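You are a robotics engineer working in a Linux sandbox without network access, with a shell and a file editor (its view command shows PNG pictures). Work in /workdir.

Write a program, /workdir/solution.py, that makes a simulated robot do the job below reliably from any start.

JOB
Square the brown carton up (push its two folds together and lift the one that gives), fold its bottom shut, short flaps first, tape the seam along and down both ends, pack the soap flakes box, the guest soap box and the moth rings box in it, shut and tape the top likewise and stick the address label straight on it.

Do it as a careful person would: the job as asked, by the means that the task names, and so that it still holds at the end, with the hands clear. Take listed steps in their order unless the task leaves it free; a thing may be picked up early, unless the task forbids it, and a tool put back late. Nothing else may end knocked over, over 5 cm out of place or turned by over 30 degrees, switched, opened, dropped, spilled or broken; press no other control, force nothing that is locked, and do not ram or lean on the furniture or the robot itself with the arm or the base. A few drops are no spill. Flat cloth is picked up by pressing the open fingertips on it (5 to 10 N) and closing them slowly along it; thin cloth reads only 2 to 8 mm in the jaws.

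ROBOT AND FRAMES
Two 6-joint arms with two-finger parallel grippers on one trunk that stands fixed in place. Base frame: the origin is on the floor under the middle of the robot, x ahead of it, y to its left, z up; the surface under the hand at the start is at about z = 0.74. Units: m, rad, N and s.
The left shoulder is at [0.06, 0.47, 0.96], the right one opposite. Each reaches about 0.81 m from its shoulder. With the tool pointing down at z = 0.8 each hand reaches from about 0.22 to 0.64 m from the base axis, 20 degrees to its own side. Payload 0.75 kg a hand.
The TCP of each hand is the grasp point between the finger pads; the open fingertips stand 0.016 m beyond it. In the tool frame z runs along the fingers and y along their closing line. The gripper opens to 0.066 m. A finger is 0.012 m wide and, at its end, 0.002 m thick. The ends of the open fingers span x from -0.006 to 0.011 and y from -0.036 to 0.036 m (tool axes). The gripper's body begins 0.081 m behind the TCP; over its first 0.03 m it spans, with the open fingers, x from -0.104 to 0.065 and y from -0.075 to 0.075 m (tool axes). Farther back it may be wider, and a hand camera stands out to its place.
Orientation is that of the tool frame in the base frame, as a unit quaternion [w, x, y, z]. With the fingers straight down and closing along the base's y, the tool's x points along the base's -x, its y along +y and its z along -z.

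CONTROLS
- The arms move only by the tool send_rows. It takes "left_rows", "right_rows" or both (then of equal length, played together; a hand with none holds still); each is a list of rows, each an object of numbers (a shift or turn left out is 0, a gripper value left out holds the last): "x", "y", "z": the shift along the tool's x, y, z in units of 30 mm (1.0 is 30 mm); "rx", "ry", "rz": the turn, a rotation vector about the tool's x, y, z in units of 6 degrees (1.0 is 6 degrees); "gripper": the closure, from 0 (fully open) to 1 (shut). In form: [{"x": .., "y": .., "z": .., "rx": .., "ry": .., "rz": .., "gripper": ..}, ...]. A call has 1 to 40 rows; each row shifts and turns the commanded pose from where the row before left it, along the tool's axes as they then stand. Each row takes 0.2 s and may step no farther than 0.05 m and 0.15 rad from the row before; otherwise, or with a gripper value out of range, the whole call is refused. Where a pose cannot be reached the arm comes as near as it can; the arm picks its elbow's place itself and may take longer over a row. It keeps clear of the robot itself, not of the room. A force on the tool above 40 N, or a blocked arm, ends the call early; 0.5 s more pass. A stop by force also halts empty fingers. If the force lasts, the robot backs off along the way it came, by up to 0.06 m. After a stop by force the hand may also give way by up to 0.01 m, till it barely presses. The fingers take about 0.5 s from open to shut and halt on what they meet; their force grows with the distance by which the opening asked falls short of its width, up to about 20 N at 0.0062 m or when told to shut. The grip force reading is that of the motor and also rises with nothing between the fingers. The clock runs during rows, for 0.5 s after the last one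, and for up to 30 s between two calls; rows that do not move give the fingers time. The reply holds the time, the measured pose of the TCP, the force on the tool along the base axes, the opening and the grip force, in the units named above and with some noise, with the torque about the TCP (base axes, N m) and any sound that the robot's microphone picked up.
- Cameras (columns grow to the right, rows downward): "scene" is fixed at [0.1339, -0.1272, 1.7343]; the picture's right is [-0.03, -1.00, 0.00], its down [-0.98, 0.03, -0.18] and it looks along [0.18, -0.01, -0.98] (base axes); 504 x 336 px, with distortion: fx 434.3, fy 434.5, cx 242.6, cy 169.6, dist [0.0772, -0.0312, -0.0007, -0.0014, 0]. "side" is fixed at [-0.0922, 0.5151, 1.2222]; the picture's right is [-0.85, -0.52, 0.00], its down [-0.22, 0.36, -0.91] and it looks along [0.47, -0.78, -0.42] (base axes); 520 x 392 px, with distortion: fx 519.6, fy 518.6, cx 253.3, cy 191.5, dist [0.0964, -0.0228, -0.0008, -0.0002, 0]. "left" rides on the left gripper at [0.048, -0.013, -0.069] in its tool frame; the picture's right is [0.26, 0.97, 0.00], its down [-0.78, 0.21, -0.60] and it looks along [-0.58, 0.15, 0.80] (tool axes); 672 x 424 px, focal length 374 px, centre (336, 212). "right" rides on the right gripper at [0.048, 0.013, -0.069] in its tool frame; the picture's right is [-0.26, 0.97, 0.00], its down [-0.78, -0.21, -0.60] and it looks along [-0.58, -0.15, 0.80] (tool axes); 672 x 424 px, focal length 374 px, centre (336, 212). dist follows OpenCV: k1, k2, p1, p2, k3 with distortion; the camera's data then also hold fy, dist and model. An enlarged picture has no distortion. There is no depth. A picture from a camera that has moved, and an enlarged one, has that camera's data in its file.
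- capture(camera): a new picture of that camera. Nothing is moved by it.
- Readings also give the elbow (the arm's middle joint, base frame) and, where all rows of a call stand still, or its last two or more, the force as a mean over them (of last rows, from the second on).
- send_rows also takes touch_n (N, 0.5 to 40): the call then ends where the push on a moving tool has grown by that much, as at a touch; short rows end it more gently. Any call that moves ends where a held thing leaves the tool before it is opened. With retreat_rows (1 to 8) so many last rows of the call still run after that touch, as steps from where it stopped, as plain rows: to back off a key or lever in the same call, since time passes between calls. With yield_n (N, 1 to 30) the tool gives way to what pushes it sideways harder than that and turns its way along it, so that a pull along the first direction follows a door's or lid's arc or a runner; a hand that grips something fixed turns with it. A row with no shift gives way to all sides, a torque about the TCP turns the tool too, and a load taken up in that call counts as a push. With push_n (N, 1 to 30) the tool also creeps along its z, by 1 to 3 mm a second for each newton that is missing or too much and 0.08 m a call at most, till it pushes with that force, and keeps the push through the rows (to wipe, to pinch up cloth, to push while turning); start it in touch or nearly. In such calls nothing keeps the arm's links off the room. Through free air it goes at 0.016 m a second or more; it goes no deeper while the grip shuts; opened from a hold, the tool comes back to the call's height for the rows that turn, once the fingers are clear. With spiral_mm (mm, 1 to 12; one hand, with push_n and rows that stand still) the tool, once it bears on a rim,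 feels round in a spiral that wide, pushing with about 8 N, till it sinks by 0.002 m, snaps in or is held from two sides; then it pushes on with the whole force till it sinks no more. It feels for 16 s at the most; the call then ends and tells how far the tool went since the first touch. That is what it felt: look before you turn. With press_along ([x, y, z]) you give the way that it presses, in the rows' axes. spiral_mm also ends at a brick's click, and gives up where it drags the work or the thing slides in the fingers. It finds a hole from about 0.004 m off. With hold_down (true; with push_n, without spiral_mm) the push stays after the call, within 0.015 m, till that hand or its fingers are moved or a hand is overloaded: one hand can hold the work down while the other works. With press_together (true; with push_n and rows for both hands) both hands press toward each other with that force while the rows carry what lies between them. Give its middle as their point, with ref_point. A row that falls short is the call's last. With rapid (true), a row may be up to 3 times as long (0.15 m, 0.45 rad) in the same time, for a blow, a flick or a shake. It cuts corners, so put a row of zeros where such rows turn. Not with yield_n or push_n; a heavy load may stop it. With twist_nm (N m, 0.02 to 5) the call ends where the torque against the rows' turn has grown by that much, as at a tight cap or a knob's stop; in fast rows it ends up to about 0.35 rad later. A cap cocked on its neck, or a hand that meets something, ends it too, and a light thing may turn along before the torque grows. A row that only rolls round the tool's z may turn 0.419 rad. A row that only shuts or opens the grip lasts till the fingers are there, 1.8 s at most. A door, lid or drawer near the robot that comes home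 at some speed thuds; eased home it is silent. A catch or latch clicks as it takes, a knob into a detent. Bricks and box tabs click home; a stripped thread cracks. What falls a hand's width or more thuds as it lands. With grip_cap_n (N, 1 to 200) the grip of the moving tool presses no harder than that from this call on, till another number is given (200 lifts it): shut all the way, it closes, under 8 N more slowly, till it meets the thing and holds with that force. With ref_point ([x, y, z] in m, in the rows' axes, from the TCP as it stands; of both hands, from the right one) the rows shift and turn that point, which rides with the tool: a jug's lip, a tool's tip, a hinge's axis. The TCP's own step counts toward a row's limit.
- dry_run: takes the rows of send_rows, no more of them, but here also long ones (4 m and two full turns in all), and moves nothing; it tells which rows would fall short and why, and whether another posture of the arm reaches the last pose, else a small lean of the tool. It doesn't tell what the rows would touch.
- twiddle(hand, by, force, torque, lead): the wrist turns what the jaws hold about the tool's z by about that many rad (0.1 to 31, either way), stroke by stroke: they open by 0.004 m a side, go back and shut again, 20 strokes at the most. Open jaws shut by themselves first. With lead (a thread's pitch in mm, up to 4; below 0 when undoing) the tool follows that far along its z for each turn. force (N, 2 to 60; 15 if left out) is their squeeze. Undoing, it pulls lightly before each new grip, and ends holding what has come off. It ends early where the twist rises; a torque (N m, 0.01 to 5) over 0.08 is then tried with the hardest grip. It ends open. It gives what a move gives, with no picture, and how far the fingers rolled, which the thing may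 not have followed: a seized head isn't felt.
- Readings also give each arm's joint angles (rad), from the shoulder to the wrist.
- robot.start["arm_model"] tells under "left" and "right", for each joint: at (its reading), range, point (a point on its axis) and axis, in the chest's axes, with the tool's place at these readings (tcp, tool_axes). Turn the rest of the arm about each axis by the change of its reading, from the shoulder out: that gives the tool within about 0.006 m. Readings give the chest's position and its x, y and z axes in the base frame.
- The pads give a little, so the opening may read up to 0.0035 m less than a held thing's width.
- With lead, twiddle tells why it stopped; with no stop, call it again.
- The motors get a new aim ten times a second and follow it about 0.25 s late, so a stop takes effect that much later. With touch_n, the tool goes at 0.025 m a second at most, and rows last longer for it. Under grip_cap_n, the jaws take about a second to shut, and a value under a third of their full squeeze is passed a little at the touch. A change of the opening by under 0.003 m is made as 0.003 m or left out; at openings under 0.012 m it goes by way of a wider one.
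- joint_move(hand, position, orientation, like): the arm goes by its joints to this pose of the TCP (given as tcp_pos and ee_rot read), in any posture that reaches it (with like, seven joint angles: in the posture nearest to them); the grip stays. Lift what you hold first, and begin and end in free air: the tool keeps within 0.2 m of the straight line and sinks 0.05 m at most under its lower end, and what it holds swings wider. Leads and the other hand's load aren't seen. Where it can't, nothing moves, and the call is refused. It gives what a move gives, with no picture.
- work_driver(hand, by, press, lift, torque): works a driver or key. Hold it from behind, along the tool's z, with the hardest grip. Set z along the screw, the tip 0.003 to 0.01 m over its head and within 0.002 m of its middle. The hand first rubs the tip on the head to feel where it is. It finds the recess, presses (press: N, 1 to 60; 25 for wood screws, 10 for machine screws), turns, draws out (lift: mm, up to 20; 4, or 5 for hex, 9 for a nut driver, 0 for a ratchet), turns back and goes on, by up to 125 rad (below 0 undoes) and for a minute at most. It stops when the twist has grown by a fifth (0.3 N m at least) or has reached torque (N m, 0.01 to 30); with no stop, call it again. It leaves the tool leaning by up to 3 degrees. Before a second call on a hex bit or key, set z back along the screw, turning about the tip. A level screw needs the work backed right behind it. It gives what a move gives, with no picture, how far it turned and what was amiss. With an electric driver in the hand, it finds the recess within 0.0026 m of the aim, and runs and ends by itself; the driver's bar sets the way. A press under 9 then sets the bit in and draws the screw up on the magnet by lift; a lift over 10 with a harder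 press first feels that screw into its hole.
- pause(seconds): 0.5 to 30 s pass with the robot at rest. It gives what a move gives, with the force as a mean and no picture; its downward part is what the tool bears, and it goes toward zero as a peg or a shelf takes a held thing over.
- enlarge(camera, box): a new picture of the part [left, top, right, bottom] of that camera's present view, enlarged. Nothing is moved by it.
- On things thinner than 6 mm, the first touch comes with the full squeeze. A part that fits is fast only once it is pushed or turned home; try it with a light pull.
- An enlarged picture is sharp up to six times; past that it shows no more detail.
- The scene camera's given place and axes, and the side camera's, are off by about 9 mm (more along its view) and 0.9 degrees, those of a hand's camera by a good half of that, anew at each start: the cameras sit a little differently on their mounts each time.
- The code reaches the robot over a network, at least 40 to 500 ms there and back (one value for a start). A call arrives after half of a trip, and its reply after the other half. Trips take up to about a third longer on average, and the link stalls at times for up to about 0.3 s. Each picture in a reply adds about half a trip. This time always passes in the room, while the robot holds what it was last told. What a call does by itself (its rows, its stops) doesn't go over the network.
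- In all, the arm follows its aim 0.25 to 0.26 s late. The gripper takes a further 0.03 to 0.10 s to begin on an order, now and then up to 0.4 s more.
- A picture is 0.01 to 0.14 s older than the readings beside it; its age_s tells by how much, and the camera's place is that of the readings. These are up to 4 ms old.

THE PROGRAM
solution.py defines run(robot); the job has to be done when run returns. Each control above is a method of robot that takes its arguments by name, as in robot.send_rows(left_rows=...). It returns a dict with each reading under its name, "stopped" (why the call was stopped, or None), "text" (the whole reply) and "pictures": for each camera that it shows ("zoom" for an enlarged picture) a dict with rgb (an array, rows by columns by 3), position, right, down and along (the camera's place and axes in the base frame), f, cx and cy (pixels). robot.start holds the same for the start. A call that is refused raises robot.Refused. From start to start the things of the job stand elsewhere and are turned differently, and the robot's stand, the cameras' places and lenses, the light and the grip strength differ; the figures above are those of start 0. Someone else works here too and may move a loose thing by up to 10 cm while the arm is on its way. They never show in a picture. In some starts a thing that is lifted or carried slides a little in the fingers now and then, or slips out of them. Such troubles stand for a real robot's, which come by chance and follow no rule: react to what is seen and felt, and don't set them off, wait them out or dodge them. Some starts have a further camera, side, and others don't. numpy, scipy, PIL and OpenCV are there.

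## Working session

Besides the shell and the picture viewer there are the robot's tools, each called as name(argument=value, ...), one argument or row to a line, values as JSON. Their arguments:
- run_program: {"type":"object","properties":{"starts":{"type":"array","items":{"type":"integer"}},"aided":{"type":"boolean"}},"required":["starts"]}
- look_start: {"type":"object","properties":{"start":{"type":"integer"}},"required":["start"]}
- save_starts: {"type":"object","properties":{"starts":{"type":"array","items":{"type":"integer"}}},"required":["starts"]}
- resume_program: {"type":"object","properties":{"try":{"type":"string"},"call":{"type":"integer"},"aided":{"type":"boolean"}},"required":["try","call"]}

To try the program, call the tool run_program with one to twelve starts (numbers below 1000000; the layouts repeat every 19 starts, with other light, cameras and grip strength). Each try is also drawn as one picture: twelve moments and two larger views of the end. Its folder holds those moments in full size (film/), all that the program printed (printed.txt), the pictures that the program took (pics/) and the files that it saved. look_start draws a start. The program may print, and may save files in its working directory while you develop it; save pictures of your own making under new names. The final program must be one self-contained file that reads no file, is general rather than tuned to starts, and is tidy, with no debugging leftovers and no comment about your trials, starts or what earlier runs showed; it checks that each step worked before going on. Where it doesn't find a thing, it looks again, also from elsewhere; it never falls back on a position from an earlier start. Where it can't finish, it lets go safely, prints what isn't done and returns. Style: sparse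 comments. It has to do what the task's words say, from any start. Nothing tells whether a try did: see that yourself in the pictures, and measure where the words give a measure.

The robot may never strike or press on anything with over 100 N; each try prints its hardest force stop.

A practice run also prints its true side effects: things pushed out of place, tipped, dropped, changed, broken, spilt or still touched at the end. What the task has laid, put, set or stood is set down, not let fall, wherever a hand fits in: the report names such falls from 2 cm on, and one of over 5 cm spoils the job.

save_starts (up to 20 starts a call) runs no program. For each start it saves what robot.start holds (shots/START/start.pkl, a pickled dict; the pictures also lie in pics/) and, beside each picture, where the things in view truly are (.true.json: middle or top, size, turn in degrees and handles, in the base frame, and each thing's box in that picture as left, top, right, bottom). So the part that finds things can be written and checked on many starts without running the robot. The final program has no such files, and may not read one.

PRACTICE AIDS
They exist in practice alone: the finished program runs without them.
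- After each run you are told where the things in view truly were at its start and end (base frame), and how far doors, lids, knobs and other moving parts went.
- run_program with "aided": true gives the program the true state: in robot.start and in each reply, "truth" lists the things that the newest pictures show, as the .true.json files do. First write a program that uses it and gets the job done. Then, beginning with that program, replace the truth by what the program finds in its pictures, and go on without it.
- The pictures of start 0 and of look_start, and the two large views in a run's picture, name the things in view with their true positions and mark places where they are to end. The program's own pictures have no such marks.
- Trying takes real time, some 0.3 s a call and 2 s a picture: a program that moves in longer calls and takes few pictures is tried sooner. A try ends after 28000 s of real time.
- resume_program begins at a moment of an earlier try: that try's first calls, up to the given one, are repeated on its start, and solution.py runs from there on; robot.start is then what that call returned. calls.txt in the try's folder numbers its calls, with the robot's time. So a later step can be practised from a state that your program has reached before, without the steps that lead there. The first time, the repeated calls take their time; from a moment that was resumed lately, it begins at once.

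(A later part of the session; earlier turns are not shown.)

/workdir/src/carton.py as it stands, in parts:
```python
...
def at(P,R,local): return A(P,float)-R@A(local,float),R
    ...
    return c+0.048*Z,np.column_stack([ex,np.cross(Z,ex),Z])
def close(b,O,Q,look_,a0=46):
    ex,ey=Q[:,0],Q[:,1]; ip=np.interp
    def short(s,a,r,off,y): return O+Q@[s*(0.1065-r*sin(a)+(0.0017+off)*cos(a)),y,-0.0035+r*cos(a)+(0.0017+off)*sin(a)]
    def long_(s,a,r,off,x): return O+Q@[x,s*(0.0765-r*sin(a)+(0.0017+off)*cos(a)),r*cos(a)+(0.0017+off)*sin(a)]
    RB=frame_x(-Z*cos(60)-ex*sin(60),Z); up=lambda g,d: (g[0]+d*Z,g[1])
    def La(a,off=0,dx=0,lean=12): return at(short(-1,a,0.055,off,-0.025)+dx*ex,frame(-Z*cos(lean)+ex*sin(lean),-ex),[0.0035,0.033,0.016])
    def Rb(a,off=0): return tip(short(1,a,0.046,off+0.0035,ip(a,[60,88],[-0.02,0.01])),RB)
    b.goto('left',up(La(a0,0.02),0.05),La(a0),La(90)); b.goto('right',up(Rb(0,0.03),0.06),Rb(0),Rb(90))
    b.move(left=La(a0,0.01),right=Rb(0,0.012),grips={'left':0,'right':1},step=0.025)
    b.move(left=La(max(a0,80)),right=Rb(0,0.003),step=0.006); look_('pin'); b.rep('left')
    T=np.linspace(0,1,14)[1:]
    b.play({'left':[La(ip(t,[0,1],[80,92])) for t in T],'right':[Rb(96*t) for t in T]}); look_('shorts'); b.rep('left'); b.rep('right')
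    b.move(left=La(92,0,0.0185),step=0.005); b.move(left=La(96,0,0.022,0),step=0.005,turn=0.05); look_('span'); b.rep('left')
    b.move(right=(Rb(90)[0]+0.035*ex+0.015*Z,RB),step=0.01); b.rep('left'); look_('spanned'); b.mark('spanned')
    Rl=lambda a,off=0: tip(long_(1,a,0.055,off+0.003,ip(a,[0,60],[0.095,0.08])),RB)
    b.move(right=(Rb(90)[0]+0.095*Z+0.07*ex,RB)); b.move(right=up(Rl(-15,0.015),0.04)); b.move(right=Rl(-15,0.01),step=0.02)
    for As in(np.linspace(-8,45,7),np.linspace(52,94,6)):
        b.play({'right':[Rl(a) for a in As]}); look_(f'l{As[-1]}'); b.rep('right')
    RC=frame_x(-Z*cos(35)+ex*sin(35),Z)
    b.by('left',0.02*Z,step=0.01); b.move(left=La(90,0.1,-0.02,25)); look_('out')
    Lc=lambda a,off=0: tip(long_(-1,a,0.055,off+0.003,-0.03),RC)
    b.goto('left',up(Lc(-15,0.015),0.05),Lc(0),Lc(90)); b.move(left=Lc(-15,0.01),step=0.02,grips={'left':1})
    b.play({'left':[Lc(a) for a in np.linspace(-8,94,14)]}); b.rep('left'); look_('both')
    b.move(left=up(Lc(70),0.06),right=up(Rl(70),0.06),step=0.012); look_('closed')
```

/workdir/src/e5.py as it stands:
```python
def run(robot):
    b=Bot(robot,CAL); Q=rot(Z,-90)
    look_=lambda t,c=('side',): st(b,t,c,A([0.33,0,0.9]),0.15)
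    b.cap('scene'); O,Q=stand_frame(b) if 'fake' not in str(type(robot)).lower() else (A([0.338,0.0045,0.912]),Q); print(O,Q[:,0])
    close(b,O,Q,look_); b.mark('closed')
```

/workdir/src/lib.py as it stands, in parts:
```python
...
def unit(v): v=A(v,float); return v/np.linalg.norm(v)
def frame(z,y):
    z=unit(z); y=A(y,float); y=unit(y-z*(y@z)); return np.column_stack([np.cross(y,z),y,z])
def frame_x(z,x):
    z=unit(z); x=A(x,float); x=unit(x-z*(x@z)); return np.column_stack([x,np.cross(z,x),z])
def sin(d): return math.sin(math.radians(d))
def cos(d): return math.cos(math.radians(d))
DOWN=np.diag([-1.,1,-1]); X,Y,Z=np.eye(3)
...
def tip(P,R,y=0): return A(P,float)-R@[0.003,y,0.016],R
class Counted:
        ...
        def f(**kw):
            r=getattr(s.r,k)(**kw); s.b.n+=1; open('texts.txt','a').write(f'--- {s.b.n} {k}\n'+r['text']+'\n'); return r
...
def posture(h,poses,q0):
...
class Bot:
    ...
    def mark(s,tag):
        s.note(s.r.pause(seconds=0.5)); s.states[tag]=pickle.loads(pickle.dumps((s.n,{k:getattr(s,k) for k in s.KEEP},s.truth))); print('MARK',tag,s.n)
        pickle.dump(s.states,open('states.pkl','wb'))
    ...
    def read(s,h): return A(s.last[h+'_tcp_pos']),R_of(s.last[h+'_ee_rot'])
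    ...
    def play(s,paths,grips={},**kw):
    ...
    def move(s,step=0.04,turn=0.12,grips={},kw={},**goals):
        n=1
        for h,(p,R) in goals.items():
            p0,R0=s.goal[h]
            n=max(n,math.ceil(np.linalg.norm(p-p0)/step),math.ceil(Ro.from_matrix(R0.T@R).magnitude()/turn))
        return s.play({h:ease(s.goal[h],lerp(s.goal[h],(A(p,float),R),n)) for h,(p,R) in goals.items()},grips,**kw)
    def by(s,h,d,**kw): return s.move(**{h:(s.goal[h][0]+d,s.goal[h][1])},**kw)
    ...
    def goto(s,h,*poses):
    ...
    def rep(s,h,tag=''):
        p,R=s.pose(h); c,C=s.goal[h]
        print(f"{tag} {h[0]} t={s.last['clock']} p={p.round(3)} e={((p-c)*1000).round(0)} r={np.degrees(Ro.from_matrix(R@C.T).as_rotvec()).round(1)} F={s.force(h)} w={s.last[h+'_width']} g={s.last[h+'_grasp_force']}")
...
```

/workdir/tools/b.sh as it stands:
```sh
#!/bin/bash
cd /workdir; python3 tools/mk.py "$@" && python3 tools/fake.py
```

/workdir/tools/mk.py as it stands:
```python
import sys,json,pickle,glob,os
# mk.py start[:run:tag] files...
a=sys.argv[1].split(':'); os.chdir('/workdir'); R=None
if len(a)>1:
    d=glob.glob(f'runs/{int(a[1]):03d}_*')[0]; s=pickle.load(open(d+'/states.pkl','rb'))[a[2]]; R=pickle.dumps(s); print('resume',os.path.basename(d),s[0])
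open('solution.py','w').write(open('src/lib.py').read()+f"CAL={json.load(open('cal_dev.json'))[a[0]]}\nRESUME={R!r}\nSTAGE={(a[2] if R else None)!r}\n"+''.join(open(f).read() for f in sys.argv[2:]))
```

resume_program(
  try="044_start6",
  call=100,
  aided=true,
)

```text
start 6: the program ran to its end; ended at 208 s after 41 calls; force stops 0; side effects: none; picture: runs/048_start6/film.png
truly, at the start (base frame, m): brown carton middle [0.375, -0.055, 0.742], turned -94.0 degrees; soap flakes box middle [0.381, 0.119, 0.77], turned -148.0 degrees; brown carton inside top [0.333, -0.052, 0.818], turned -94.0 degrees; guest soap box middle [0.365, 0.24, 0.76], turned 172.0 degrees; moth rings box middle [0.243, 0.165, 0.771], turned -102.0 degrees; address label middle [0.513, 0.165, 0.815], turned -86.0 degrees; brown carton left wall middle [0.377, -0.025, 0.748], turned to 2.0 degrees (shut 90.0, open 0.0); brown carton left bottom flap middle [0.295, -0.02, 0.748], turned to 0.0 degrees (shut 90.0, open 0.0); brown carton front bottom flap middle [0.289, -0.05, 0.742], turned to 0.0 degrees (shut 90.0, open 0.0); brown carton back wall middle [0.366, -0.205, 0.751], turned to 178.0 degrees (shut 90.0, open 0.0); brown carton left top flap middle [0.46, -0.031, 0.748], turned to 0.0 degrees (shut 90.0, open 0.0); brown carton back bottom flap middle [0.279, -0.199, 0.751], turned to 0.0 degrees (shut 90.0, open 0.0); brown carton front top flap middle [0.462, -0.061, 0.742], turned to 0.0 degrees (shut 90.0, open 0.0); brown carton right wall middle [0.364, -0.235, 0.744], turned to 2.0 degrees (shut 90.0, open 0.0); brown carton back top flap middle [0.452, -0.211, 0.751], turned to 0.0 degrees (shut 90.0, open 0.0); brown carton right bottom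 flap middle [0.281, -0.229, 0.744], turned to -0.0 degrees (shut 90.0, open 0.0)
truly, at the end (base frame, m): brown carton middle [0.33, 0.022, 0.864], turned -88.0 degrees; soap flakes box middle [0.301, 0.411, 0.77], turned -89.0 degrees; brown carton inside top [0.407, 0.024, 0.906], turned -88.0 degrees; guest soap box middle [0.404, 0.472, 0.76], turned 90.0 degrees; moth rings box middle [0.302, 0.521, 0.771], turned -90.0 degrees; address label middle [0.465, 0.212, 0.777], turned 8.0 degrees; brown carton front bottom flap middle [0.33, 0.022, 0.95], turned to -0.4 degrees (shut 90.0, open 0.0); brown carton right bottom flap middle [0.412, -0.056, 0.931], turned to 52.8 degrees (shut 90.0, open 0.0); brown carton left bottom flap middle [0.403, 0.097, 0.932], turned to 51.2 degrees (shut 90.0, open 0.0); brown carton right wall middle [0.411, -0.087, 0.864], turned to 86.5 degrees (shut 90.0, open 0.0); brown carton back bottom flap middle [0.484, 0.018, 0.95], turned to -0.5 degrees (shut 90.0, open 0.0); brown carton left wall middle [0.403, 0.127, 0.864], turned to 86.5 degrees (shut 90.0, open 0.0); brown carton back wall middle [0.484, 0.018, 0.864], turned to 93.5 degrees (shut 90.0, open 0.0); brown carton right top flap middle [0.411, -0.086, 0.781], turned to 1.2 degrees (shut 90.0, open 0.0); brown carton front top flap middle [0.329, 0.022, 0.778], turned to -1.0 degrees (shut 90.0, open 0.0); brown carton left top flap middle [0.403, 0.127, 0.781], turned to -0.1 degrees (shut 90.0, open 0.0)
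truly, parts that move: brown carton left wall turns from 90 (shut) to 0 (open) degrees: 2 at the start, 2 to 92 on the way, 86.5 at the end; brown carton left bottom flap turns from 90 (shut) to 0 (open) degrees: 0 at the start, 0 to 89.6 on the way, 51.2 at the end; brown carton front bottom flap turns from 90 (shut) to 0 (open) degrees: 0 at the start, -4 to 6.8 on the way, -0.4 at the end; brown carton back wall turns from 90 (shut) to 0 (open) degrees: 178 at the start, 88 to 178 on the way, 93.5 at the end; brown carton left top flap turns from 90 (shut) to 0 (open) degrees: 0 at the start, -0.1 to 0.8 on the way, -0.1 at the end; brown carton back bottom flap turns from 90 (shut) to 0 (open) degrees: 0 at the start, -0.5 to 0 on the way, -0.5 at the end; brown carton front top flap turns from 90 (shut) to 0 (open) degrees: 0 at the start, -1.9 to 1.8 on the way, -1 at the end; brown carton right wall turns from 90 (shut) to 0 (open) degrees: 2 at the start, 2 to 92 on the way, 86.5 at the end
[0.338  0.0045 0.912 ] [ 0. -1.  0.]
pin | C [0.262, 0.007, 0.864] -91.0 90 | in [0.338, 0.006, 0.906] -91.0 | BB=0.0 FB=-4.0 FT=0.4 LB=72.7 LT=0.8 RB=-0.0 RT=-0.0 RW=86.3
 l t=164.2 p=[0.319 0.028 0.949] e=[3. 0. 7.] r=[-0.6 -0.4 -0.1] F=[-3.6  7.5  5.2] w=0.0658 g=0.2
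shorts | C [0.272, 0.006, 0.864] -81.0 90 | in [0.347, 0.018, 0.906] -81.0 | BB=-0.3 FB=-1.5 FT=1.7 LB=88.4 LT=0.8 RB=85.9 RT=-0.0 RW=87.4
 l t=168.8 p=[0.321 0.029 0.935] e=[4. 1. 4.] r=[-0.2 -0.7  0.2] F=[-0.2  2.7  4.7] w=0.0655 g=0.0
 r t=168.8 p=[ 0.35  -0.071  0.923] e=[2. 0. 8.] r=[ 1.2 -0.6 -0.3] F=[-3.7 -2.7  7.3] w=0.0 g=24.4
span | C [0.271, 0.004, 0.864] -80.0 90 | in [0.347, 0.017, 0.906] -80.0 | BB=-0.3 BT=-0.3 FB=-1.5 FT=1.8 LB=78.3 RB=89.3 RT=-0.0 RW=87.4
 l t=174.1 p=[0.317 0.001 0.927] e=[1. 0. 6.] r=[-0.6 -0.3  0.1] F=[-5.2 10.   0.6] w=0.0655 g=0.0
 l t=176.1 p=[0.317 0.001 0.927] e=[ 1. -0.  6.] r=[-0.6 -0.3  0.1] F=[-4.2  8.6  0.5] w=0.0655 g=0.1
spanned | C [0.271, 0.004, 0.864] -80.0 90 | in [0.347, 0.017, 0.906] -80.0 | BB=-0.3 BT=-0.3 FB=-1.5 FT=1.8 LB=77.0 RB=89.3 RT=-0.0 RW=87.4
MARK spanned 119
l45.0 | C [0.271, 0.004, 0.864] -80.0 90 | in [0.347, 0.017, 0.906] -80.0 | BB=-0.3 BT=-0.3 FB=-1.5 FT=1.8 LB=75.3 RB=89.3 RT=-0.0 RW=87.4
 r t=186.6 p=[ 0.38  -0.095  0.958] e=[ 1.  0. -2.] r=[-0.2 -0.4 -0.2] F=[ 7.  4. -1.] w=0.0 g=23.7
l94.0 | C [0.271, 0.004, 0.864] -80.0 90 | in [0.347, 0.017, 0.906] -80.0 | BB=-0.3 BT=-0.3 FB=-1.5 FT=1.7 LB=75.2 RB=89.3 RT=-0.0 RW=87.4
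 r t=189.8 p=[ 0.361 -0.091  0.921] e=[ 1. -1.  2.] r=[-0.  -0.4 -0.3] F=[1.  0.4 4.2] w=0.0 g=23.5
out | C [0.271, 0.004, 0.864] -80.0 90 | in [0.347, 0.017, 0.906] -80.0 | BB=-0.3 BT=-0.3 FB=-1.5 FT=1.7 LB=51.3 RB=89.2 RT=-0.0 RW=87.4
 l t=201.9 p=[0.309 0.04  0.938] e=[-8. -6. 14.] r=[-1.5 -0.4 -0.5] F=[-7.5  1.8 20. ] w=0.0 g=25.1
both | C [0.33, 0.013, 0.864] -89.0 91 | in [0.407, 0.015, 0.905] -89.0 | BB=-0.3 FB=6.8 FT=-1.9 LB=51.6 LT=-0.1 RB=84.7 RT=1.2 RW=92.0
closed | C [0.33, 0.022, 0.864] -88.0 90 | in [0.407, 0.024, 0.906] -88.0 | BB=-0.5 FB=-0.4 FT=-1.0 LB=51.2 LT=-0.1 RB=52.8 RT=1.2 RW=86.5
MARK closed 141
```

```bash
cd /workdir
sed -i 's/ip(a,\[60,88\],\[-0.02,0.01\])/-0.015/; s/Rl(-15,0.015),0.04/Rl(-15,0.02),0.04/; s/Rl(-15,0.01),step/Rl(-15,0.015),step/' src/carton.py && tools/b.sh 6:44:over src/carton.py src/e5.py
```

```text
resume 044_start6 100
fake ok
hands 17 @275: b.move(left=La(92,0,0.0185),step=0.005); b.move(left=La(96,0,0.022,0),step=0.005,turn=0.05); look_('
hands 18 @276: b.move(right=(Rb(90)[0]+0.035*ex+0.015*Z,RB),step=0.01); b.rep('left'); look_('spanned'); b.mark('sp
hands 24 @280: b.play({'right':[Rl(a) for a in As]}); look_(f'l{As[-1]}'); b.rep('right')
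```

resume_program(
  try="044_start6",
  call=100,
  aided=true,
)

```text
start 6: the program ran to its end; ended at 209 s after 41 calls; force stops 1, the hardest at 40 N; side effects: none; picture: runs/049_start6/film.png
truly, at the start (base frame, m): brown carton middle [0.375, -0.055, 0.742], turned -94.0 degrees; soap flakes box middle [0.381, 0.119, 0.77], turned -148.0 degrees; brown carton inside top [0.333, -0.052, 0.818], turned -94.0 degrees; guest soap box middle [0.365, 0.24, 0.76], turned 172.0 degrees; moth rings box middle [0.243, 0.165, 0.771], turned -102.0 degrees; address label middle [0.513, 0.165, 0.815], turned -86.0 degrees; brown carton left wall middle [0.377, -0.025, 0.748], turned to 2.0 degrees (shut 90.0, open 0.0); brown carton left bottom flap middle [0.295, -0.02, 0.748], turned to 0.0 degrees (shut 90.0, open 0.0); brown carton front bottom flap middle [0.289, -0.05, 0.742], turned to 0.0 degrees (shut 90.0, open 0.0); brown carton back wall middle [0.366, -0.205, 0.751], turned to 178.0 degrees (shut 90.0, open 0.0); brown carton left top flap middle [0.46, -0.031, 0.748], turned to 0.0 degrees (shut 90.0, open 0.0); brown carton back bottom flap middle [0.279, -0.199, 0.751], turned to 0.0 degrees (shut 90.0, open 0.0); brown carton front top flap middle [0.462, -0.061, 0.742], turned to 0.0 degrees (shut 90.0, open 0.0); brown carton right wall middle [0.364, -0.235, 0.744], turned to 2.0 degrees (shut 90.0, open 0.0); brown carton back top flap middle [0.452, -0.211, 0.751], turned to 0.0 degrees (shut 90.0, open 0.0); brown carton right bottom flap middle [0.281, -0.229, 0.744], turned to -0.0 degrees (shut 90.0, open 0.0)
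truly, at the end (base frame, m): brown carton middle [0.313, 0.031, 0.864], turned -83.0 degrees; soap flakes box middle [0.301, 0.411, 0.77], turned -89.0 degrees; brown carton inside top [0.389, 0.041, 0.906], turned -83.0 degrees; guest soap box middle [0.404, 0.472, 0.76], turned 90.0 degrees; moth rings box middle [0.302, 0.521, 0.771], turned -90.0 degrees; address label middle [0.513, 0.165, 0.815], turned -86.0 degrees; brown carton front bottom flap middle [0.313, 0.031, 0.95], turned to -0.7 degrees (shut 90.0, open 0.0); brown carton right bottom flap middle [0.403, -0.07, 0.946], turned to 0.3 degrees (shut 90.0, open 0.0); brown carton left bottom flap middle [0.379, 0.111, 0.93], turned to 54.8 degrees (shut 90.0, open 0.0); brown carton right wall middle [0.403, -0.07, 0.864], turned to 86.4 degrees (shut 90.0, open 0.0); brown carton back bottom flap middle [0.468, 0.041, 0.95], turned to -1.5 degrees (shut 90.0, open 0.0); brown carton left wall middle [0.377, 0.142, 0.864], turned to 86.4 degrees (shut 90.0, open 0.0); brown carton back wall middle [0.467, 0.041, 0.864], turned to 93.6 degrees (shut 90.0, open 0.0); brown carton right top flap middle [0.403, -0.07, 0.782], turned to -0.0 degrees (shut 90.0, open 0.0); brown carton front top flap middle [0.312, 0.031, 0.778], turned to -2.0 degrees (shut 90.0, open 0.0); brown carton left top flap middle [0.377, 0.142, 0.782], turned to 0.8 degrees (shut 90.0, open 0.0)
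truly, parts that move: brown carton left wall turns from 90 (shut) to 0 (open) degrees: 2 at the start, 2 to 94 on the way, 86.4 at the end; brown carton left bottom flap turns from 90 (shut) to 0 (open) degrees: 0 at the start, 0 to 72.7 on the way, 54.8 at the end; brown carton front bottom flap turns from 90 (shut) to 0 (open) degrees: 0 at the start, -4.5 to 11.2 on the way, -0.7 at the end; brown carton back wall turns from 90 (shut) to 0 (open) degrees: 178 at the start, 86 to 178 on the way, 93.6 at the end; brown carton left top flap turns from 90 (shut) to 0 (open) degrees: 0 at the start, 0 to 0.8 on the way, 0.8 at the end; brown carton back bottom flap turns from 90 (shut) to 0 (open) degrees: 0 at the start, -2.1 to 0 on the way, -1.5 at the end; brown carton front top flap turns from 90 (shut) to 0 (open) degrees: 0 at the start, -4.2 to 1.4 on the way, -2 at the end; brown carton right wall turns from 90 (shut) to 0 (open) degrees: 2 at the start, 2 to 94 on the way, 86.4 at the end
[0.338  0.0045 0.912 ] [ 0. -1.  0.]
pin | C [0.262, 0.007, 0.864] -91.0 90 | in [0.338, 0.006, 0.906] -91.0 | BB=0.0 FB=-4.0 FT=0.3 LB=72.7 LT=0.8 RB=-0.0 RT=-0.0 RW=86.3
 l t=164.2 p=[0.319 0.028 0.95 ] e=[2. 0. 7.] r=[-0.7 -0.4  0. ] F=[-3.6  7.5  5.2] w=0.0658 g=0.2
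shorts | C [0.263, 0.053, 0.864] -85.0 90 | in [0.339, 0.06, 0.906] -85.0 | BB=0.0 BT=0.2 FB=-1.7 FT=1.4 LB=58.9 RB=1.8 RT=-0.0 RW=86.1
 l t=168.8 p=[0.316 0.027 0.931] e=[-1. -0.  0.] r=[-0.2 -0.3  0.1] F=[ 1.2 -1.2  3.6] w=0.0655 g=0.1
 r t=168.8 p=[ 0.325 -0.071  0.916] e=[2. 0. 2.] r=[-0.2 -0.7 -0.1] F=[0.8 0.8 2.7] w=0.0 g=24.4
span | C [0.263, 0.053, 0.864] -85.0 90 | in [0.339, 0.06, 0.906] -85.0 | BB=0.0 BT=0.2 FB=-1.7 FT=1.3 LB=58.7 RB=-5.4 RT=-0.0 RW=86.1
 l t=174.1 p=[0.318 0.002 0.924] e=[2. 1. 3.] r=[-0.3 -0.6  0.2] F=[-4.5 10.9 -1.6] w=0.0655 g=0.0
 l t=176.1 p=[0.317 0.001 0.924] e=[ 1. -0.  3.] r=[-0.4 -0.5  0. ] F=[-4.2  8.3 -0.3] w=0.0655 g=0.0
spanned | C [0.262, 0.047, 0.864] -85.0 90 | in [0.338, 0.054, 0.906] -85.0 | BB=0.0 BT=0.2 FB=-1.7 FT=1.3 LB=58.5 RB=-1.6 RT=-0.0 RW=86.1
MARK spanned 119
l45.0 | C [0.262, 0.047, 0.864] -85.0 90 | in [0.338, 0.053, 0.906] -85.0 | BB=0.0 BT=0.2 FB=-1.7 FT=1.3 LB=57.9 RB=-1.5 RT=-0.0 RW=86.0
 r t=186.8 p=[ 0.38  -0.095  0.959] e=[ 1. -0. -1.] r=[-0.5 -0.3 -0.4] F=[ 5.3  2.9 -1.5] w=0.0 g=24.5
l94.0 | C [0.262, 0.047, 0.864] -85.0 90 | in [0.338, 0.053, 0.906] -85.0 | BB=0.0 BT=0.2 FB=-1.7 FT=1.3 LB=57.7 RB=-1.5 RT=-0.0 RW=86.0
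 r t=190.0 p=[ 0.36  -0.091  0.919] e=[ 1. -1.  1.] r=[-0.2 -0.2  0.1] F=[1.8 0.1 2.6] w=0.0 g=24.2
out | C [0.262, 0.046, 0.864] -85.0 90 | in [0.338, 0.053, 0.906] -85.0 | BB=0.0 BT=0.2 FB=-1.7 FT=1.3 LB=57.6 RB=-0.7 RT=-0.0 RW=86.0
STOP stopped in row 14 (left hand): the force on the tool passed its limit at 40 N (the reading
 l t=202.4 p=[0.314 0.031 0.999] e=[0. 0. 0.] r=[0. 0. 0.] F=[-2.6  1.8  3.1] w=0.0014 g=2.5
both | C [0.302, 0.029, 0.864] -89.0 90 | in [0.379, 0.029, 0.906] -89.0 | BB=-1.5 BT=3.1 FB=10.4 FT=-4.2 LB=56.3 RB=0.2 RT=-0.0 RW=93.8
closed | C [0.313, 0.031, 0.864] -83.0 90 | in [0.389, 0.041, 0.906] -83.0 | BB=-1.5 FB=-0.7 FT=-2.0 LB=54.8 LT=0.8 RB=0.3 RT=-0.0 RW=86.4
MARK closed 141
```

```bash
cd /workdir
python3 - <<'E'
s=open('src/carton.py').read()
a=s.index("    b.goto('left',up(La(a0,0.02)"); c=s.index("    b.move(left=La(92,0,0.0185)")
s=s[:a]+'''    Ls=lambda off: tip(O+Q@[-0.1115-off,-0.015,-0.012],frame_x(-Z*cos(50)+ex*sin(50),Z))
    b.goto('left',up(Ls(0.03),0.08),Ls(0),La(a0),La(90)); b.goto('right',up(Rb(0,0.03),0.06),Rb(0),Rb(90))
    b.move(left=Ls(0.012),right=Rb(0,0.012),grips={'left':0,'right':1},step=0.025)
    b.move(left=Ls(-0.003),right=Rb(0),step=0.006)
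    b.play({'right':[Rb(a) for a in np.linspace(0,96,14)[1:]]}); look_('rb'); b.rep('left'); b.rep('right')
    b.move(left=up(Ls(0.03),0.03),step=0.02); b.move(left=La(a0,0.05,0,25)); b.move(left=La(a0,0.005),step=0.02)
    b.play({'left':[La(a) for a in np.linspace(a0,92,9)[1:]]}); look_('shorts'); b.rep('left'); b.rep('right')
'''+s[c:]
s=s.replace("tip(short(1,a,0.046,off+0.0035,-0.015),RB)","tip(short(1,a,0.048,off+0.0035,-0.01),RB)")
open('src/carton.py','w').write(s)
E
tools/b.sh 6:44:over src/carton.py src/e5.py
```

```text
resume 044_start6 100
fake ok
hands 16 @277: b.move(left=La(92,0,0.0185),step=0.005); b.move(left=La(96,0,0.022,0),step=0.005,turn=0.05); look_('
hands 16 @278: b.move(right=(Rb(90)[0]+0.035*ex+0.015*Z,RB),step=0.01); b.rep('left'); look_('spanned'); b.mark('sp
hands 24 @282: b.play({'right':[Rl(a) for a in As]}); look_(f'l{As[-1]}'); b.rep('right')
```

resume_program(
  try="044_start6",
  call=100,
  aided=true,
)

```text
start 6: the program ran to its end; ended at 216 s after 45 calls; force stops 1, the hardest at 40 N; side effects: none; picture: runs/050_start6/film.png
truly, at the start (base frame, m): brown carton middle [0.375, -0.055, 0.742], turned -94.0 degrees; soap flakes box middle [0.381, 0.119, 0.77], turned -148.0 degrees; brown carton inside top [0.333, -0.052, 0.818], turned -94.0 degrees; guest soap box middle [0.365, 0.24, 0.76], turned 172.0 degrees; moth rings box middle [0.243, 0.165, 0.771], turned -102.0 degrees; address label middle [0.513, 0.165, 0.815], turned -86.0 degrees; brown carton left wall middle [0.377, -0.025, 0.748], turned to 2.0 degrees (shut 90.0, open 0.0); brown carton left bottom flap middle [0.295, -0.02, 0.748], turned to 0.0 degrees (shut 90.0, open 0.0); brown carton front bottom flap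 middle [0.289, -0.05, 0.742], turned to 0.0 degrees (shut 90.0, open 0.0); brown carton back wall middle [0.366, -0.205, 0.751], turned to 178.0 degrees (shut 90.0, open 0.0); brown carton left top flap middle [0.46, -0.031, 0.748], turned to 0.0 degrees (shut 90.0, open 0.0); brown carton back bottom flap middle [0.279, -0.199, 0.751], turned to 0.0 degrees (shut 90.0, open 0.0); brown carton front top flap middle [0.462, -0.061, 0.742], turned to 0.0 degrees (shut 90.0, open 0.0); brown carton right wall middle [0.364, -0.235, 0.744], turned to 2.0 degrees (shut 90.0, open 0.0); brown carton back top flap middle [0.452, -0.211, 0.751], turned to 0.0 degrees (shut 90.0, open 0.0); brown carton right bottom flap middle [0.281, -0.229, 0.744], turned to -0.0 degrees (shut 90.0, open 0.0)
truly, at the end (base frame, m): brown carton middle [0.325, 0.026, 0.864], turned -93.0 degrees; soap flakes box middle [0.301, 0.411, 0.77], turned -89.0 degrees; brown carton inside top [0.401, 0.023, 0.906], turned -93.0 degrees; guest soap box middle [0.404, 0.472, 0.76], turned 90.0 degrees; moth rings box middle [0.302, 0.521, 0.771], turned -90.0 degrees; address label middle [0.538, 0.146, 0.816], turned -90.0 degrees; brown carton front bottom flap middle [0.324, 0.026, 0.95], turned to -1.5 degrees (shut 90.0, open 0.0); brown carton right bottom flap middle [0.399, -0.059, 0.931], turned to 53.5 degrees (shut 90.0, open 0.0); brown carton left bottom flap middle [0.403, 0.095, 0.933], turned to 49.7 degrees (shut 90.0, open 0.0); brown carton right wall middle [0.396, -0.09, 0.864], turned to 85.5 degrees (shut 90.0, open 0.0); brown carton back bottom flap middle [0.482, 0.007, 0.95], turned to -8.0 degrees (shut 90.0, open 0.0); brown carton left wall middle [0.406, 0.124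, 0.864], turned to 85.5 degrees (shut 90.0, open 0.0); brown carton back wall middle [0.477, 0.007, 0.864], turned to 94.5 degrees (shut 90.0, open 0.0); brown carton right top flap middle [0.395, -0.09, 0.782], turned to -0.0 degrees (shut 90.0, open 0.0); brown carton front top flap middle [0.324, 0.026, 0.778], turned to -0.9 degrees (shut 90.0, open 0.0); brown carton left top flap middle [0.406, 0.123, 0.782], turned to 0.8 degrees (shut 90.0, open 0.0)
truly, parts that move: brown carton left wall turns from 90 (shut) to 0 (open) degrees: 2 at the start, 2 to 87.4 on the way, 85.5 at the end; brown carton left bottom flap turns from 90 (shut) to 0 (open) degrees: 0 at the start, 0 to 88 on the way, 49.7 at the end; brown carton front bottom flap turns from 90 (shut) to 0 (open) degrees: 0 at the start, -11 to 0 on the way, -1.5 at the end; brown carton back wall turns from 90 (shut) to 0 (open) degrees: 178 at the start, 92.6 to 178 on the way, 94.5 at the end; brown carton left top flap turns from 90 (shut) to 0 (open) degrees: 0 at the start, 0 to 0.8 on the way, 0.8 at the end; brown carton back bottom flap turns from 90 (shut) to 0 (open) degrees: 0 at the start, -21.6 to 0 on the way, -8 at the end; brown carton front top flap turns from 90 (shut) to 0 (open) degrees: 0 at the start, -6.2 to 1.5 on the way, -0.9 at the end; brown carton right wall turns from 90 (shut) to 0 (open) degrees: 2 at the start, 2 to 87.4 on the way, 85.5 at the end
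[0.338  0.0045 0.912 ] [ 0. -1.  0.]
rb | C [0.284, 0.007, 0.864] -76.0 90 | in [0.359, 0.025, 0.906] -76.0 | BB=-21.6 FB=-10.9 FT=-6.2 LB=46.6 LT=0.8 RB=62.4 RT=-0.0 RW=76.9
 l t=165.9 p=[0.328 0.132 0.907] e=[ 5.  5. -1.] r=[ 0.5 -0.4  0.4] F=[-3.  13.2  1.7] w=0.0655 g=0.1
 r t=165.9 p=[ 0.342 -0.073  0.937] e=[14. -4. 23.] r=[ 2.4 -2.  -1.9] F=[ -2.5 -18.3  21.6] w=0.0 g=24.3
shorts | C [0.275, 0.015, 0.864] -78.0 90 | in [0.35, 0.031, 0.906] -78.0 | BB=-8.1 FB=-1.5 FT=1.5 LB=88.0 LT=0.8 RB=85.0 RT=-0.0 RW=87.4
 l t=176.8 p=[0.319 0.028 0.935] e=[3. 1. 5.] r=[-0.2 -0.8  0.1] F=[0.5 0.7 6.5] w=0.0655 g=0.3
 r t=176.8 p=[ 0.331 -0.067  0.923] e=[3. 2. 9.] r=[ 1.2 -0.4 -0.2] F=[-0.7 -0.8  6. ] w=0.0 g=23.9
span | C [0.275, 0.014, 0.864] -78.0 90 | in [0.351, 0.029, 0.906] -78.0 | BB=-8.1 BT=-0.3 FB=-1.5 FT=1.4 LB=50.0 RB=90.6 RT=-0.0 RW=87.4
 l t=182.0 p=[0.317 0.002 0.925] e=[0. 1. 5.] r=[-0.4 -0.3 -0.1] F=[-5.7 11.5  0.2] w=0.0655 g=0.0
 l t=184.0 p=[0.317 0.001 0.925] e=[0. 0. 5.] r=[-0.4 -0.5 -0.1] F=[-3.7  9.3 -0.5] w=0.0655 g=0.1
spanned | C [0.276, 0.013, 0.864] -78.0 90 | in [0.351, 0.029, 0.906] -78.0 | BB=-8.1 BT=-0.3 FB=-1.5 FT=1.4 LB=50.0 RB=90.7 RT=-0.0 RW=87.4
MARK spanned 123
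l45.0 | C [0.276, 0.013, 0.864] -78.0 90 | in [0.351, 0.029, 0.906] -78.0 | BB=-8.1 BT=-0.3 FB=-1.5 FT=1.4 LB=49.9 RB=90.7 RT=-0.0 RW=87.4
 r t=194.7 p=[ 0.379 -0.096  0.958] e=[ 0. -2. -2.] r=[-0.1 -0.3 -0.2] F=[ 7.   4.3 -1.3] w=0.0 g=24.2
l94.0 | C [0.276, 0.013, 0.864] -78.0 90 | in [0.351, 0.028, 0.906] -78.0 | BB=-8.1 BT=-0.3 FB=-1.5 FT=1.4 LB=49.9 RB=90.7 RT=-0.0 RW=87.4
 r t=198.0 p=[ 0.359 -0.089  0.921] e=[-1.  2.  2.] r=[ 0.3 -0.4 -0.1] F=[-0.5  0.3  4.9] w=0.0 g=24.3
out | C [0.274, 0.013, 0.864] -77.0 90 | in [0.349, 0.03, 0.906] -77.0 | BB=-8.1 BT=0.2 FB=-1.5 FT=0.9 LB=49.9 RB=61.0 RT=-0.0 RW=86.0
STOP stopped in row 13 (left hand): the force on the tool passed its limit at 40 N (the reading
 l t=209.9 p=[0.295 0.036 0.968] e=[0. 0. 0.] r=[0. 0. 0.] F=[ 2.  -2.8 -2.9] w=0.0 g=0.1
both | C [0.325, 0.026, 0.864] -93.0 90 | in [0.401, 0.023, 0.906] -93.0 | BB=-8.0 BT=1.2 FB=-1.5 FT=-0.9 LB=49.7 RB=53.5 RT=-0.0 RW=85.5
closed | C [0.325, 0.026, 0.864] -93.0 90 | in [0.401, 0.023, 0.906] -93.0 | BB=-8.0 FB=-1.5 FT=-0.9 LB=49.7 LT=0.8 RB=53.5 RT=-0.0 RW=85.5
MARK closed 145
```

```bash
cd /workdir
python3 - <<'E'
s=open('src/carton.py').read()
a=s.index("    Ls=lambda off"); c=s.index("    b.play({'left':[La(a) for a in np.linspace(a0,92,9)")
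s=s[:a]+'''    def Ls(a,off=0): return at(short(-1,a,0.056,off,-0.015),frame(-Z*cos(17)+ex*sin(17),-ex),[0.0035,-0.034,0.016])
    b.goto('left',up(Ls(a0,0.02),0.04),Ls(a0),Ls(90),La(a0),La(90)); b.goto('right',up(Rb(0,0.03),0.06),Rb(0),Rb(90))
    b.move(left=Ls(a0,0.008),right=Rb(0,0.012),grips={'left':0,'right':1},step=0.025)
    b.play({'left':[Ls(a) for a in np.linspace(a0,94,9)]}); look_('straddle'); b.rep('left')
    top=up(Ls(a0,0.02),0.01); O=O-0.005*ex
    b.move(right=Rb(0),step=0.006)
    b.play({'right':[Rb(a) for a in np.linspace(0,96,14)[1:]]}); look_('rb'); b.rep('left'); b.rep('right')
    b.move(left=top,step=0.012); b.move(left=La(a0,0.025)); b.move(left=La(a0,0.005),step=0.02)
'''+s[c:]
open('src/carton.py','w').write(s)
E
tools/b.sh 6:44:over src/carton.py src/e5.py
```

```text
resume 044_start6 100
fake ok
hands 16 @279: b.move(left=La(92,0,0.0185),step=0.005); b.move(left=La(96,0,0.022,0),step=0.005,turn=0.05); look_('
hands 16 @280: b.move(right=(Rb(90)[0]+0.035*ex+0.015*Z,RB),step=0.01); b.rep('left'); look_('spanned'); b.mark('sp
hands 24 @284: b.play({'right':[Rl(a) for a in As]}); look_(f'l{As[-1]}'); b.rep('right')
```

resume_program(
  try="044_start6",
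  call=100,
  aided=true,
)

```text
start 6: the program ran to its end; ended at 220 s after 48 calls; force stops 0; side effects: parcel front bottom is still touched; picture: runs/051_start6/film.png
truly, at the start (base frame, m): brown carton middle [0.375, -0.055, 0.742], turned -94.0 degrees; soap flakes box middle [0.381, 0.119, 0.77], turned -148.0 degrees; brown carton inside top [0.333, -0.052, 0.818], turned -94.0 degrees; guest soap box middle [0.365, 0.24, 0.76], turned 172.0 degrees; moth rings box middle [0.243, 0.165, 0.771], turned -102.0 degrees; address label middle [0.513, 0.165, 0.815], turned -86.0 degrees; brown carton left wall middle [0.377, -0.025, 0.748], turned to 2.0 degrees (shut 90.0, open 0.0); brown carton left bottom flap middle [0.295, -0.02, 0.748], turned to 0.0 degrees (shut 90.0, open 0.0); brown carton front bottom flap middle [0.289, -0.05, 0.742], turned to 0.0 degrees (shut 90.0, open 0.0); brown carton back wall middle [0.366, -0.205, 0.751], turned to 178.0 degrees (shut 90.0, open 0.0); brown carton left top flap middle [0.46, -0.031, 0.748], turned to 0.0 degrees (shut 90.0, open 0.0); brown carton back bottom flap middle [0.279, -0.199, 0.751], turned to 0.0 degrees (shut 90.0, open 0.0); brown carton front top flap middle [0.462, -0.061, 0.742], turned to 0.0 degrees (shut 90.0, open 0.0); brown carton right wall middle [0.364, -0.235, 0.744], turned to 2.0 degrees (shut 90.0, open 0.0); brown carton back top flap middle [0.452, -0.211, 0.751], turned to 0.0 degrees (shut 90.0, open 0.0); brown carton right bottom flap middle [0.281, -0.229, 0.744], turned to -0.0 degrees (shut 90.0, open 0.0)
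truly, at the end (base frame, m): brown carton middle [0.307, 0.009, 0.927], turned -90.0 degrees; soap flakes box middle [0.301, 0.411, 0.77], turned -89.0 degrees; brown carton inside top [0.387, 0.009, 0.963], turned -90.0 degrees; guest soap box middle [0.404, 0.472, 0.76], turned 90.0 degrees; moth rings box middle [0.302, 0.521, 0.771], turned -90.0 degrees; address label middle [0.513, 0.165, 0.815], turned -86.0 degrees; brown carton front bottom flap middle [0.312, 0.008, 1.013], turned to -1.9 degrees (shut 90.0, open 0.0); brown carton right bottom flap middle [0.388, -0.063, 0.966], turned to 88.7 degrees (shut 90.0, open 0.0); brown carton right wall middle [0.384, -0.101, 0.921], turned to 87.4 degrees (shut 90.0, open 0.0); brown carton left bottom flap middle [0.385, 0.074, 0.97], turned to 84.7 degrees (shut 90.0, open 0.0); brown carton back bottom flap middle [0.437, 0.002, 0.991], turned to 48.7 degrees (shut 90.0, open 0.0); brown carton left wall middle [0.384, 0.113, 0.922], turned to 87.4 degrees (shut 90.0, open 0.0); brown carton back wall middle [0.46, 0.003, 0.916], turned to 92.6 degrees (shut 90.0, open 0.0); brown carton right top flap middle [0.378, -0.1, 0.838], turned to -0.0 degrees (shut 90.0, open 0.0); brown carton front top flap middle [0.297, 0.01, 0.841], turned to -6.6 degrees (shut 90.0, open 0.0); brown carton left top flap middle [0.378, 0.113, 0.84], turned to 0.8 degrees (shut 90.0, open 0.0)
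truly, parts that move: brown carton left wall turns from 90 (shut) to 0 (open) degrees: 2 at the start, 2 to 92.4 on the way, 87.4 at the end; brown carton left bottom flap turns from 90 (shut) to 0 (open) degrees: 0 at the start, 0 to 90.8 on the way, 84.7 at the end; brown carton front bottom flap turns from 90 (shut) to 0 (open) degrees: 0 at the start, -2.7 to 0.7 on the way, -1.9 at the end; brown carton back wall turns from 90 (shut) to 0 (open) degrees: 178 at the start, 87.6 to 178 on the way, 92.6 at the end; brown carton left top flap turns from 90 (shut) to 0 (open) degrees: 0 at the start, 0 to 0.8 on the way, 0.8 at the end; brown carton back bottom flap turns from 90 (shut) to 0 (open) degrees: 0 at the start, 0 to 90 on the way, 48.7 at the end; brown carton front top flap turns from 90 (shut) to 0 (open) degrees: 0 at the start, -16.1 to 4.9 on the way, -6.6 at the end; brown carton right wall turns from 90 (shut) to 0 (open) degrees: 2 at the start, 2 to 92.4 on the way, 87.4 at the end
[0.338  0.0045 0.912 ] [ 0. -1.  0.]
straddle | C [0.26, 0.006, 0.864] -92.0 90 | in [0.337, 0.003, 0.906] -92.0 | BB=0.0 FB=-1.6 FT=0.9 LB=85.0 LT=0.8 RB=-0.0 RT=-0.0 RW=87.4
 l t=164.2 p=[0.328 0.09  0.919] e=[ 1. -3.  8.] r=[-1.2 -0.5  0.4] F=[ 2.9 -1.   8. ] w=0.066 g=2.3
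rb | C [0.26, 0.011, 0.864] -91.0 90 | in [0.337, 0.011, 0.906] -91.0 | BB=0.0 FB=-1.5 FT=1.6 LB=90.2 LT=0.8 RB=91.7 RT=-0.0 RW=87.4
 l t=170.3 p=[0.328 0.091 0.915] e=[ 1. -1.  3.] r=[-0.8 -0.3  0.2] F=[ 0.9 -0.8  5.5] w=0.0658 g=0.7
 r t=170.3 p=[ 0.331 -0.063  0.919] e=[3. 1. 5.] r=[ 0.4 -0.3 -0.5] F=[-2.  -1.4  5.4] w=0.0 g=24.5
shorts | C [0.26, 0.012, 0.864] -90.0 90 | in [0.337, 0.012, 0.906] -90.0 | BB=0.0 BT=0.3 FB=-1.5 FT=1.5 LB=87.3 RB=93.0 RT=-0.0 RW=87.4
 l t=179.1 p=[0.317 0.031 0.936] e=[ 0. -1.  5.] r=[-0.6 -0.7  0.1] F=[ 1.4 -1.3  5.8] w=0.0655 g=0.1
 r t=179.1 p=[ 0.33  -0.063  0.918] e=[2. 1. 4.] r=[ 0.3 -0.3 -0.5] F=[-0.5 -0.6  5.3] w=0.0 g=23.7
span | C [0.26, 0.002, 0.864] -90.0 90 | in [0.337, 0.003, 0.906] -90.0 | BB=0.0 BT=0.3 FB=-1.5 FT=1.2 LB=90.7 RB=93.6 RT=-0.0 RW=87.4
 l t=184.3 p=[0.318 0.007 0.925] e=[2. 1. 5.] r=[-0.3 -0.2  0.1] F=[-6.3 11.4  0.8] w=0.066 g=1.2
 l t=186.3 p=[0.318 0.007 0.926] e=[2. 1. 5.] r=[-0.3 -0.2  0.1] F=[-4.8 11.2  1.1] w=0.0655 g=0.1
spanned | C [0.26, 0.001, 0.864] -90.0 90 | in [0.337, 0.002, 0.906] -90.0 | BB=0.0 FB=-1.5 FT=1.2 LB=90.6 LT=0.8 RB=82.2 RT=-0.0 RW=87.4
MARK spanned 126
l45.0 | C [0.253, 0.0, 0.864] -91.0 90 | in [0.329, -0.002, 0.906] -91.0 | BB=20.0 BT=0.2 FB=-1.4 FT=4.9 LB=90.4 LT=0.8 RB=81.8 RW=89.9
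 r t=197.1 p=[ 0.394 -0.099  0.966] e=[ 15. -10.   7.] r=[ 0.1 -1.4 -2.2] F=[13.5 -3.7  2.6] w=0.0 g=23.9
l94.0 | C [0.254, -0.002, 0.864] -89.0 90 | in [0.331, -0.001, 0.906] -89.0 | BB=87.6 BT=0.8 FB=-1.4 FT=1.7 LB=90.8 RB=89.4 RT=-0.0 RW=92.4
 r t=200.3 p=[ 0.362 -0.084  0.926] e=[2. 2. 8.] r=[ 1.  -0.8 -0.3] F=[2.4 0.8 7. ] w=0.0 g=24.2
out | C [0.254, -0.002, 0.864] -89.0 90 | in [0.331, -0.001, 0.906] -89.0 | BB=89.9 BT=0.8 FB=-1.4 FT=1.6 LB=89.7 RB=89.7 RT=-0.0 RW=92.4
 l t=213.4 p=[0.317 0.047 0.937] e=[ 1. -4. 13.] r=[-1.4 -0.8 -0.1] F=[ 0.5 -2.3 10.2] w=0.0036 g=5.5
both | C [0.32, 0.005, 0.862] -91.0 89 | in [0.396, 0.004, 0.905] -91.0 | BB=49.1 FB=0.4 FT=-16.1 LB=84.7 LT=0.8 RB=89.0 RT=-0.0 RW=87.4
closed | C [0.307, 0.009, 0.926] -90.0 94 | in [0.386, 0.009, 0.963] -90.0 | BB=48.7 FB=-1.9 FT=-6.6 LB=84.7 LT=0.8 RB=88.7 RT=-0.0 RW=87.4
MARK closed 148
```

```bash
cd /workdir
python3 - <<'E'
s=open('src/carton.py').read()
s=s[:s.index('def close(')]+'''def up(g,d): return g[0]+d*Z,g[1]
def shift(g,d): return g[0]+d,g[1]
def pick(b,h,options):
    return max(options,key=lambda f:min(posture(h,f[1],b.qg[h])[0],0.3)-0.02*np.abs(posture(h,f[1],b.qg[h])[1]-b.qg[h]).sum() if posture(h,f[1],b.qg[h])[1] is not None else -9)[0]
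def close(b,O,Q,look_,a0=46):
    ex,ey=Q[:,0],Q[:,1]; ip=np.interp; lin=lambda a,c,n: np.linspace(a,c,n+1)[1:]
    def F(u,a,r,off,t):
        half,dz=(0.1065,-0.0035) if abs(u@ex)>0.5 else (0.0765,0); d=0.0017+off
        return O+t+u*(half-r*sin(a)+d*cos(a))+Z*(dz+r*cos(a)+d*sin(a))
    def straddle(u,lean,t,s):
        R=frame(-Z*cos(lean)-u*sin(lean),s*u)
        return lambda a,off=0: at(F(u,a,0.066*cos(lean)-0.0055,off,t),R,[0.0035,-s*0.034,0.016])
    Ls=pick(b,'left',[(f,[f(a0,0.03),f(90)]) for f in(straddle(-ex,45,0.01*ey,s) for s in(1,-1))])
    def Ra(a,off=0,dx=0,lean=12): return at(F(ex,a,0.055,off,0.022*ey-dx*ex),frame(-Z*cos(lean)-ex*sin(lean),-ex),[0.0035,-0.033,0.016])
    b.goto('left',up(Ls(a0,0.02),0.05),Ls(a0),Ls(90)); b.goto('right',up(Ra(0,0.015,0,25),0.04),Ra(0),Ra(90),Ra(90,0,0.02,0))
    b.move(left=Ls(a0,0.008),right=Ra(0,0.012),grips={'left':0,'right':0},step=0.025)
    b.play({'left':[Ls(a) for a in lin(a0,97,8)]}); look_('straddle'); b.rep('left')
    out=[Ls(70,0.005),up(Ls(50,0.03),0.01)]; O=O-0.004*ex
    b.move(right=Ra(0),step=0.006)
    b.play({'right':[Ra(a) for a in lin(0,92,13)]}); look_('rb'); b.rep('left'); b.rep('right')
    b.move(right=Ra(92,0,0.0185),step=0.005); b.move(right=Ra(98,0,0.022,0),step=0.005,turn=0.05); look_('span'); b.rep('right')
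    b.move(left=shift(b.goal['left'],-0.03*ex+0.02*Z),step=0.01); b.rep('right'); look_('spanned'); b.mark('spanned')
    RC=frame_x(unit(-Z*cos(55)+ex*sin(55)+0.15*ey),Z)
    Ln=lambda a,off=0: tip(F(-ey,a,0.055,off+0.003,-0.08*ex),RC)
    b.move(left=shift(b.goal['left'],-0.05*ex+0.08*Z),grips={'left':1}); b.goto('left',shift(Ln(0,0.03),-0.06*ex),Ln(0),Ln(90)); b.move(left=Ln(0,0.015),step=0.025)
    for As in(lin(-12,45,8),lin(45,94,6)):
        b.play({'left':[Ln(a) for a in As]}); look_(f'l{As[-1]}'); b.rep('left')
    b.by('right',0.02*Z,step=0.01); b.move(right=Ra(90,0.1,0,30)); b.move(left=up(Ln(60),0.05),step=0.015); look_('out'); b.mark('one')
    Lt=pick(b,'left',[(f,[f(48,0.03),f(90)]) for f in(straddle(-ey,17,-0.01*ex,s) for s in(1,-1))])
    RB=frame_x(unit(-Z*0.55-ex*0.8-ey*0.15),Z); Rf=lambda a,off=0: tip(F(ey,a,0.055,off+0.003,0.005*ex),RB)
    b.goto('left',Lt(48,0.04),Lt(90)); b.goto('right',shift(Rf(0,0.03),0.06*ex+0.04*Z),Rf(0),Rf(90))
    b.move(left=Lt(48,0.008),right=Rf(0,0.02),grips={'left':0,'right':1},step=0.025)
    b.play({'left':[Lt(a) for a in lin(48,92,7)]}); look_('straddle2'); b.rep('left'); O=O-0.004*ey
    b.play({'right':[Rf(a) for a in lin(-15,94,15)]}); look_('both'); b.rep('left'); b.rep('right')
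    b.move(left=Lt(50,0.03),right=up(Rf(65),0.06),step=0.012); look_('closed')
'''
open('src/carton.py','w').write(s)
E
tools/b.sh 6:44:over src/carton.py src/e5.py
```

```text
resume 044_start6 100
fake ok
hands 18 @283: b.move(right=Ra(92,0,0.0185),step=0.005); b.move(right=Ra(98,0,0.022,0),step=0.005,turn=0.05); look_
hands 19 @284: b.move(left=shift(b.goal['left'],-0.03*ex+0.02*Z),step=0.01); b.rep('right'); look_('spanned'); b.ma
hands 18 @293: b.goto('left',Lt(48,0.04),Lt(90)); b.goto('right',shift(Rf(0,0.03),0.06*ex+0.04*Z),Rf(0),Rf(90))
hands 17 @296: b.play({'right':[Rf(a) for a in lin(-15,94,15)]}); look_('both'); b.rep('left'); b.rep('right')
```

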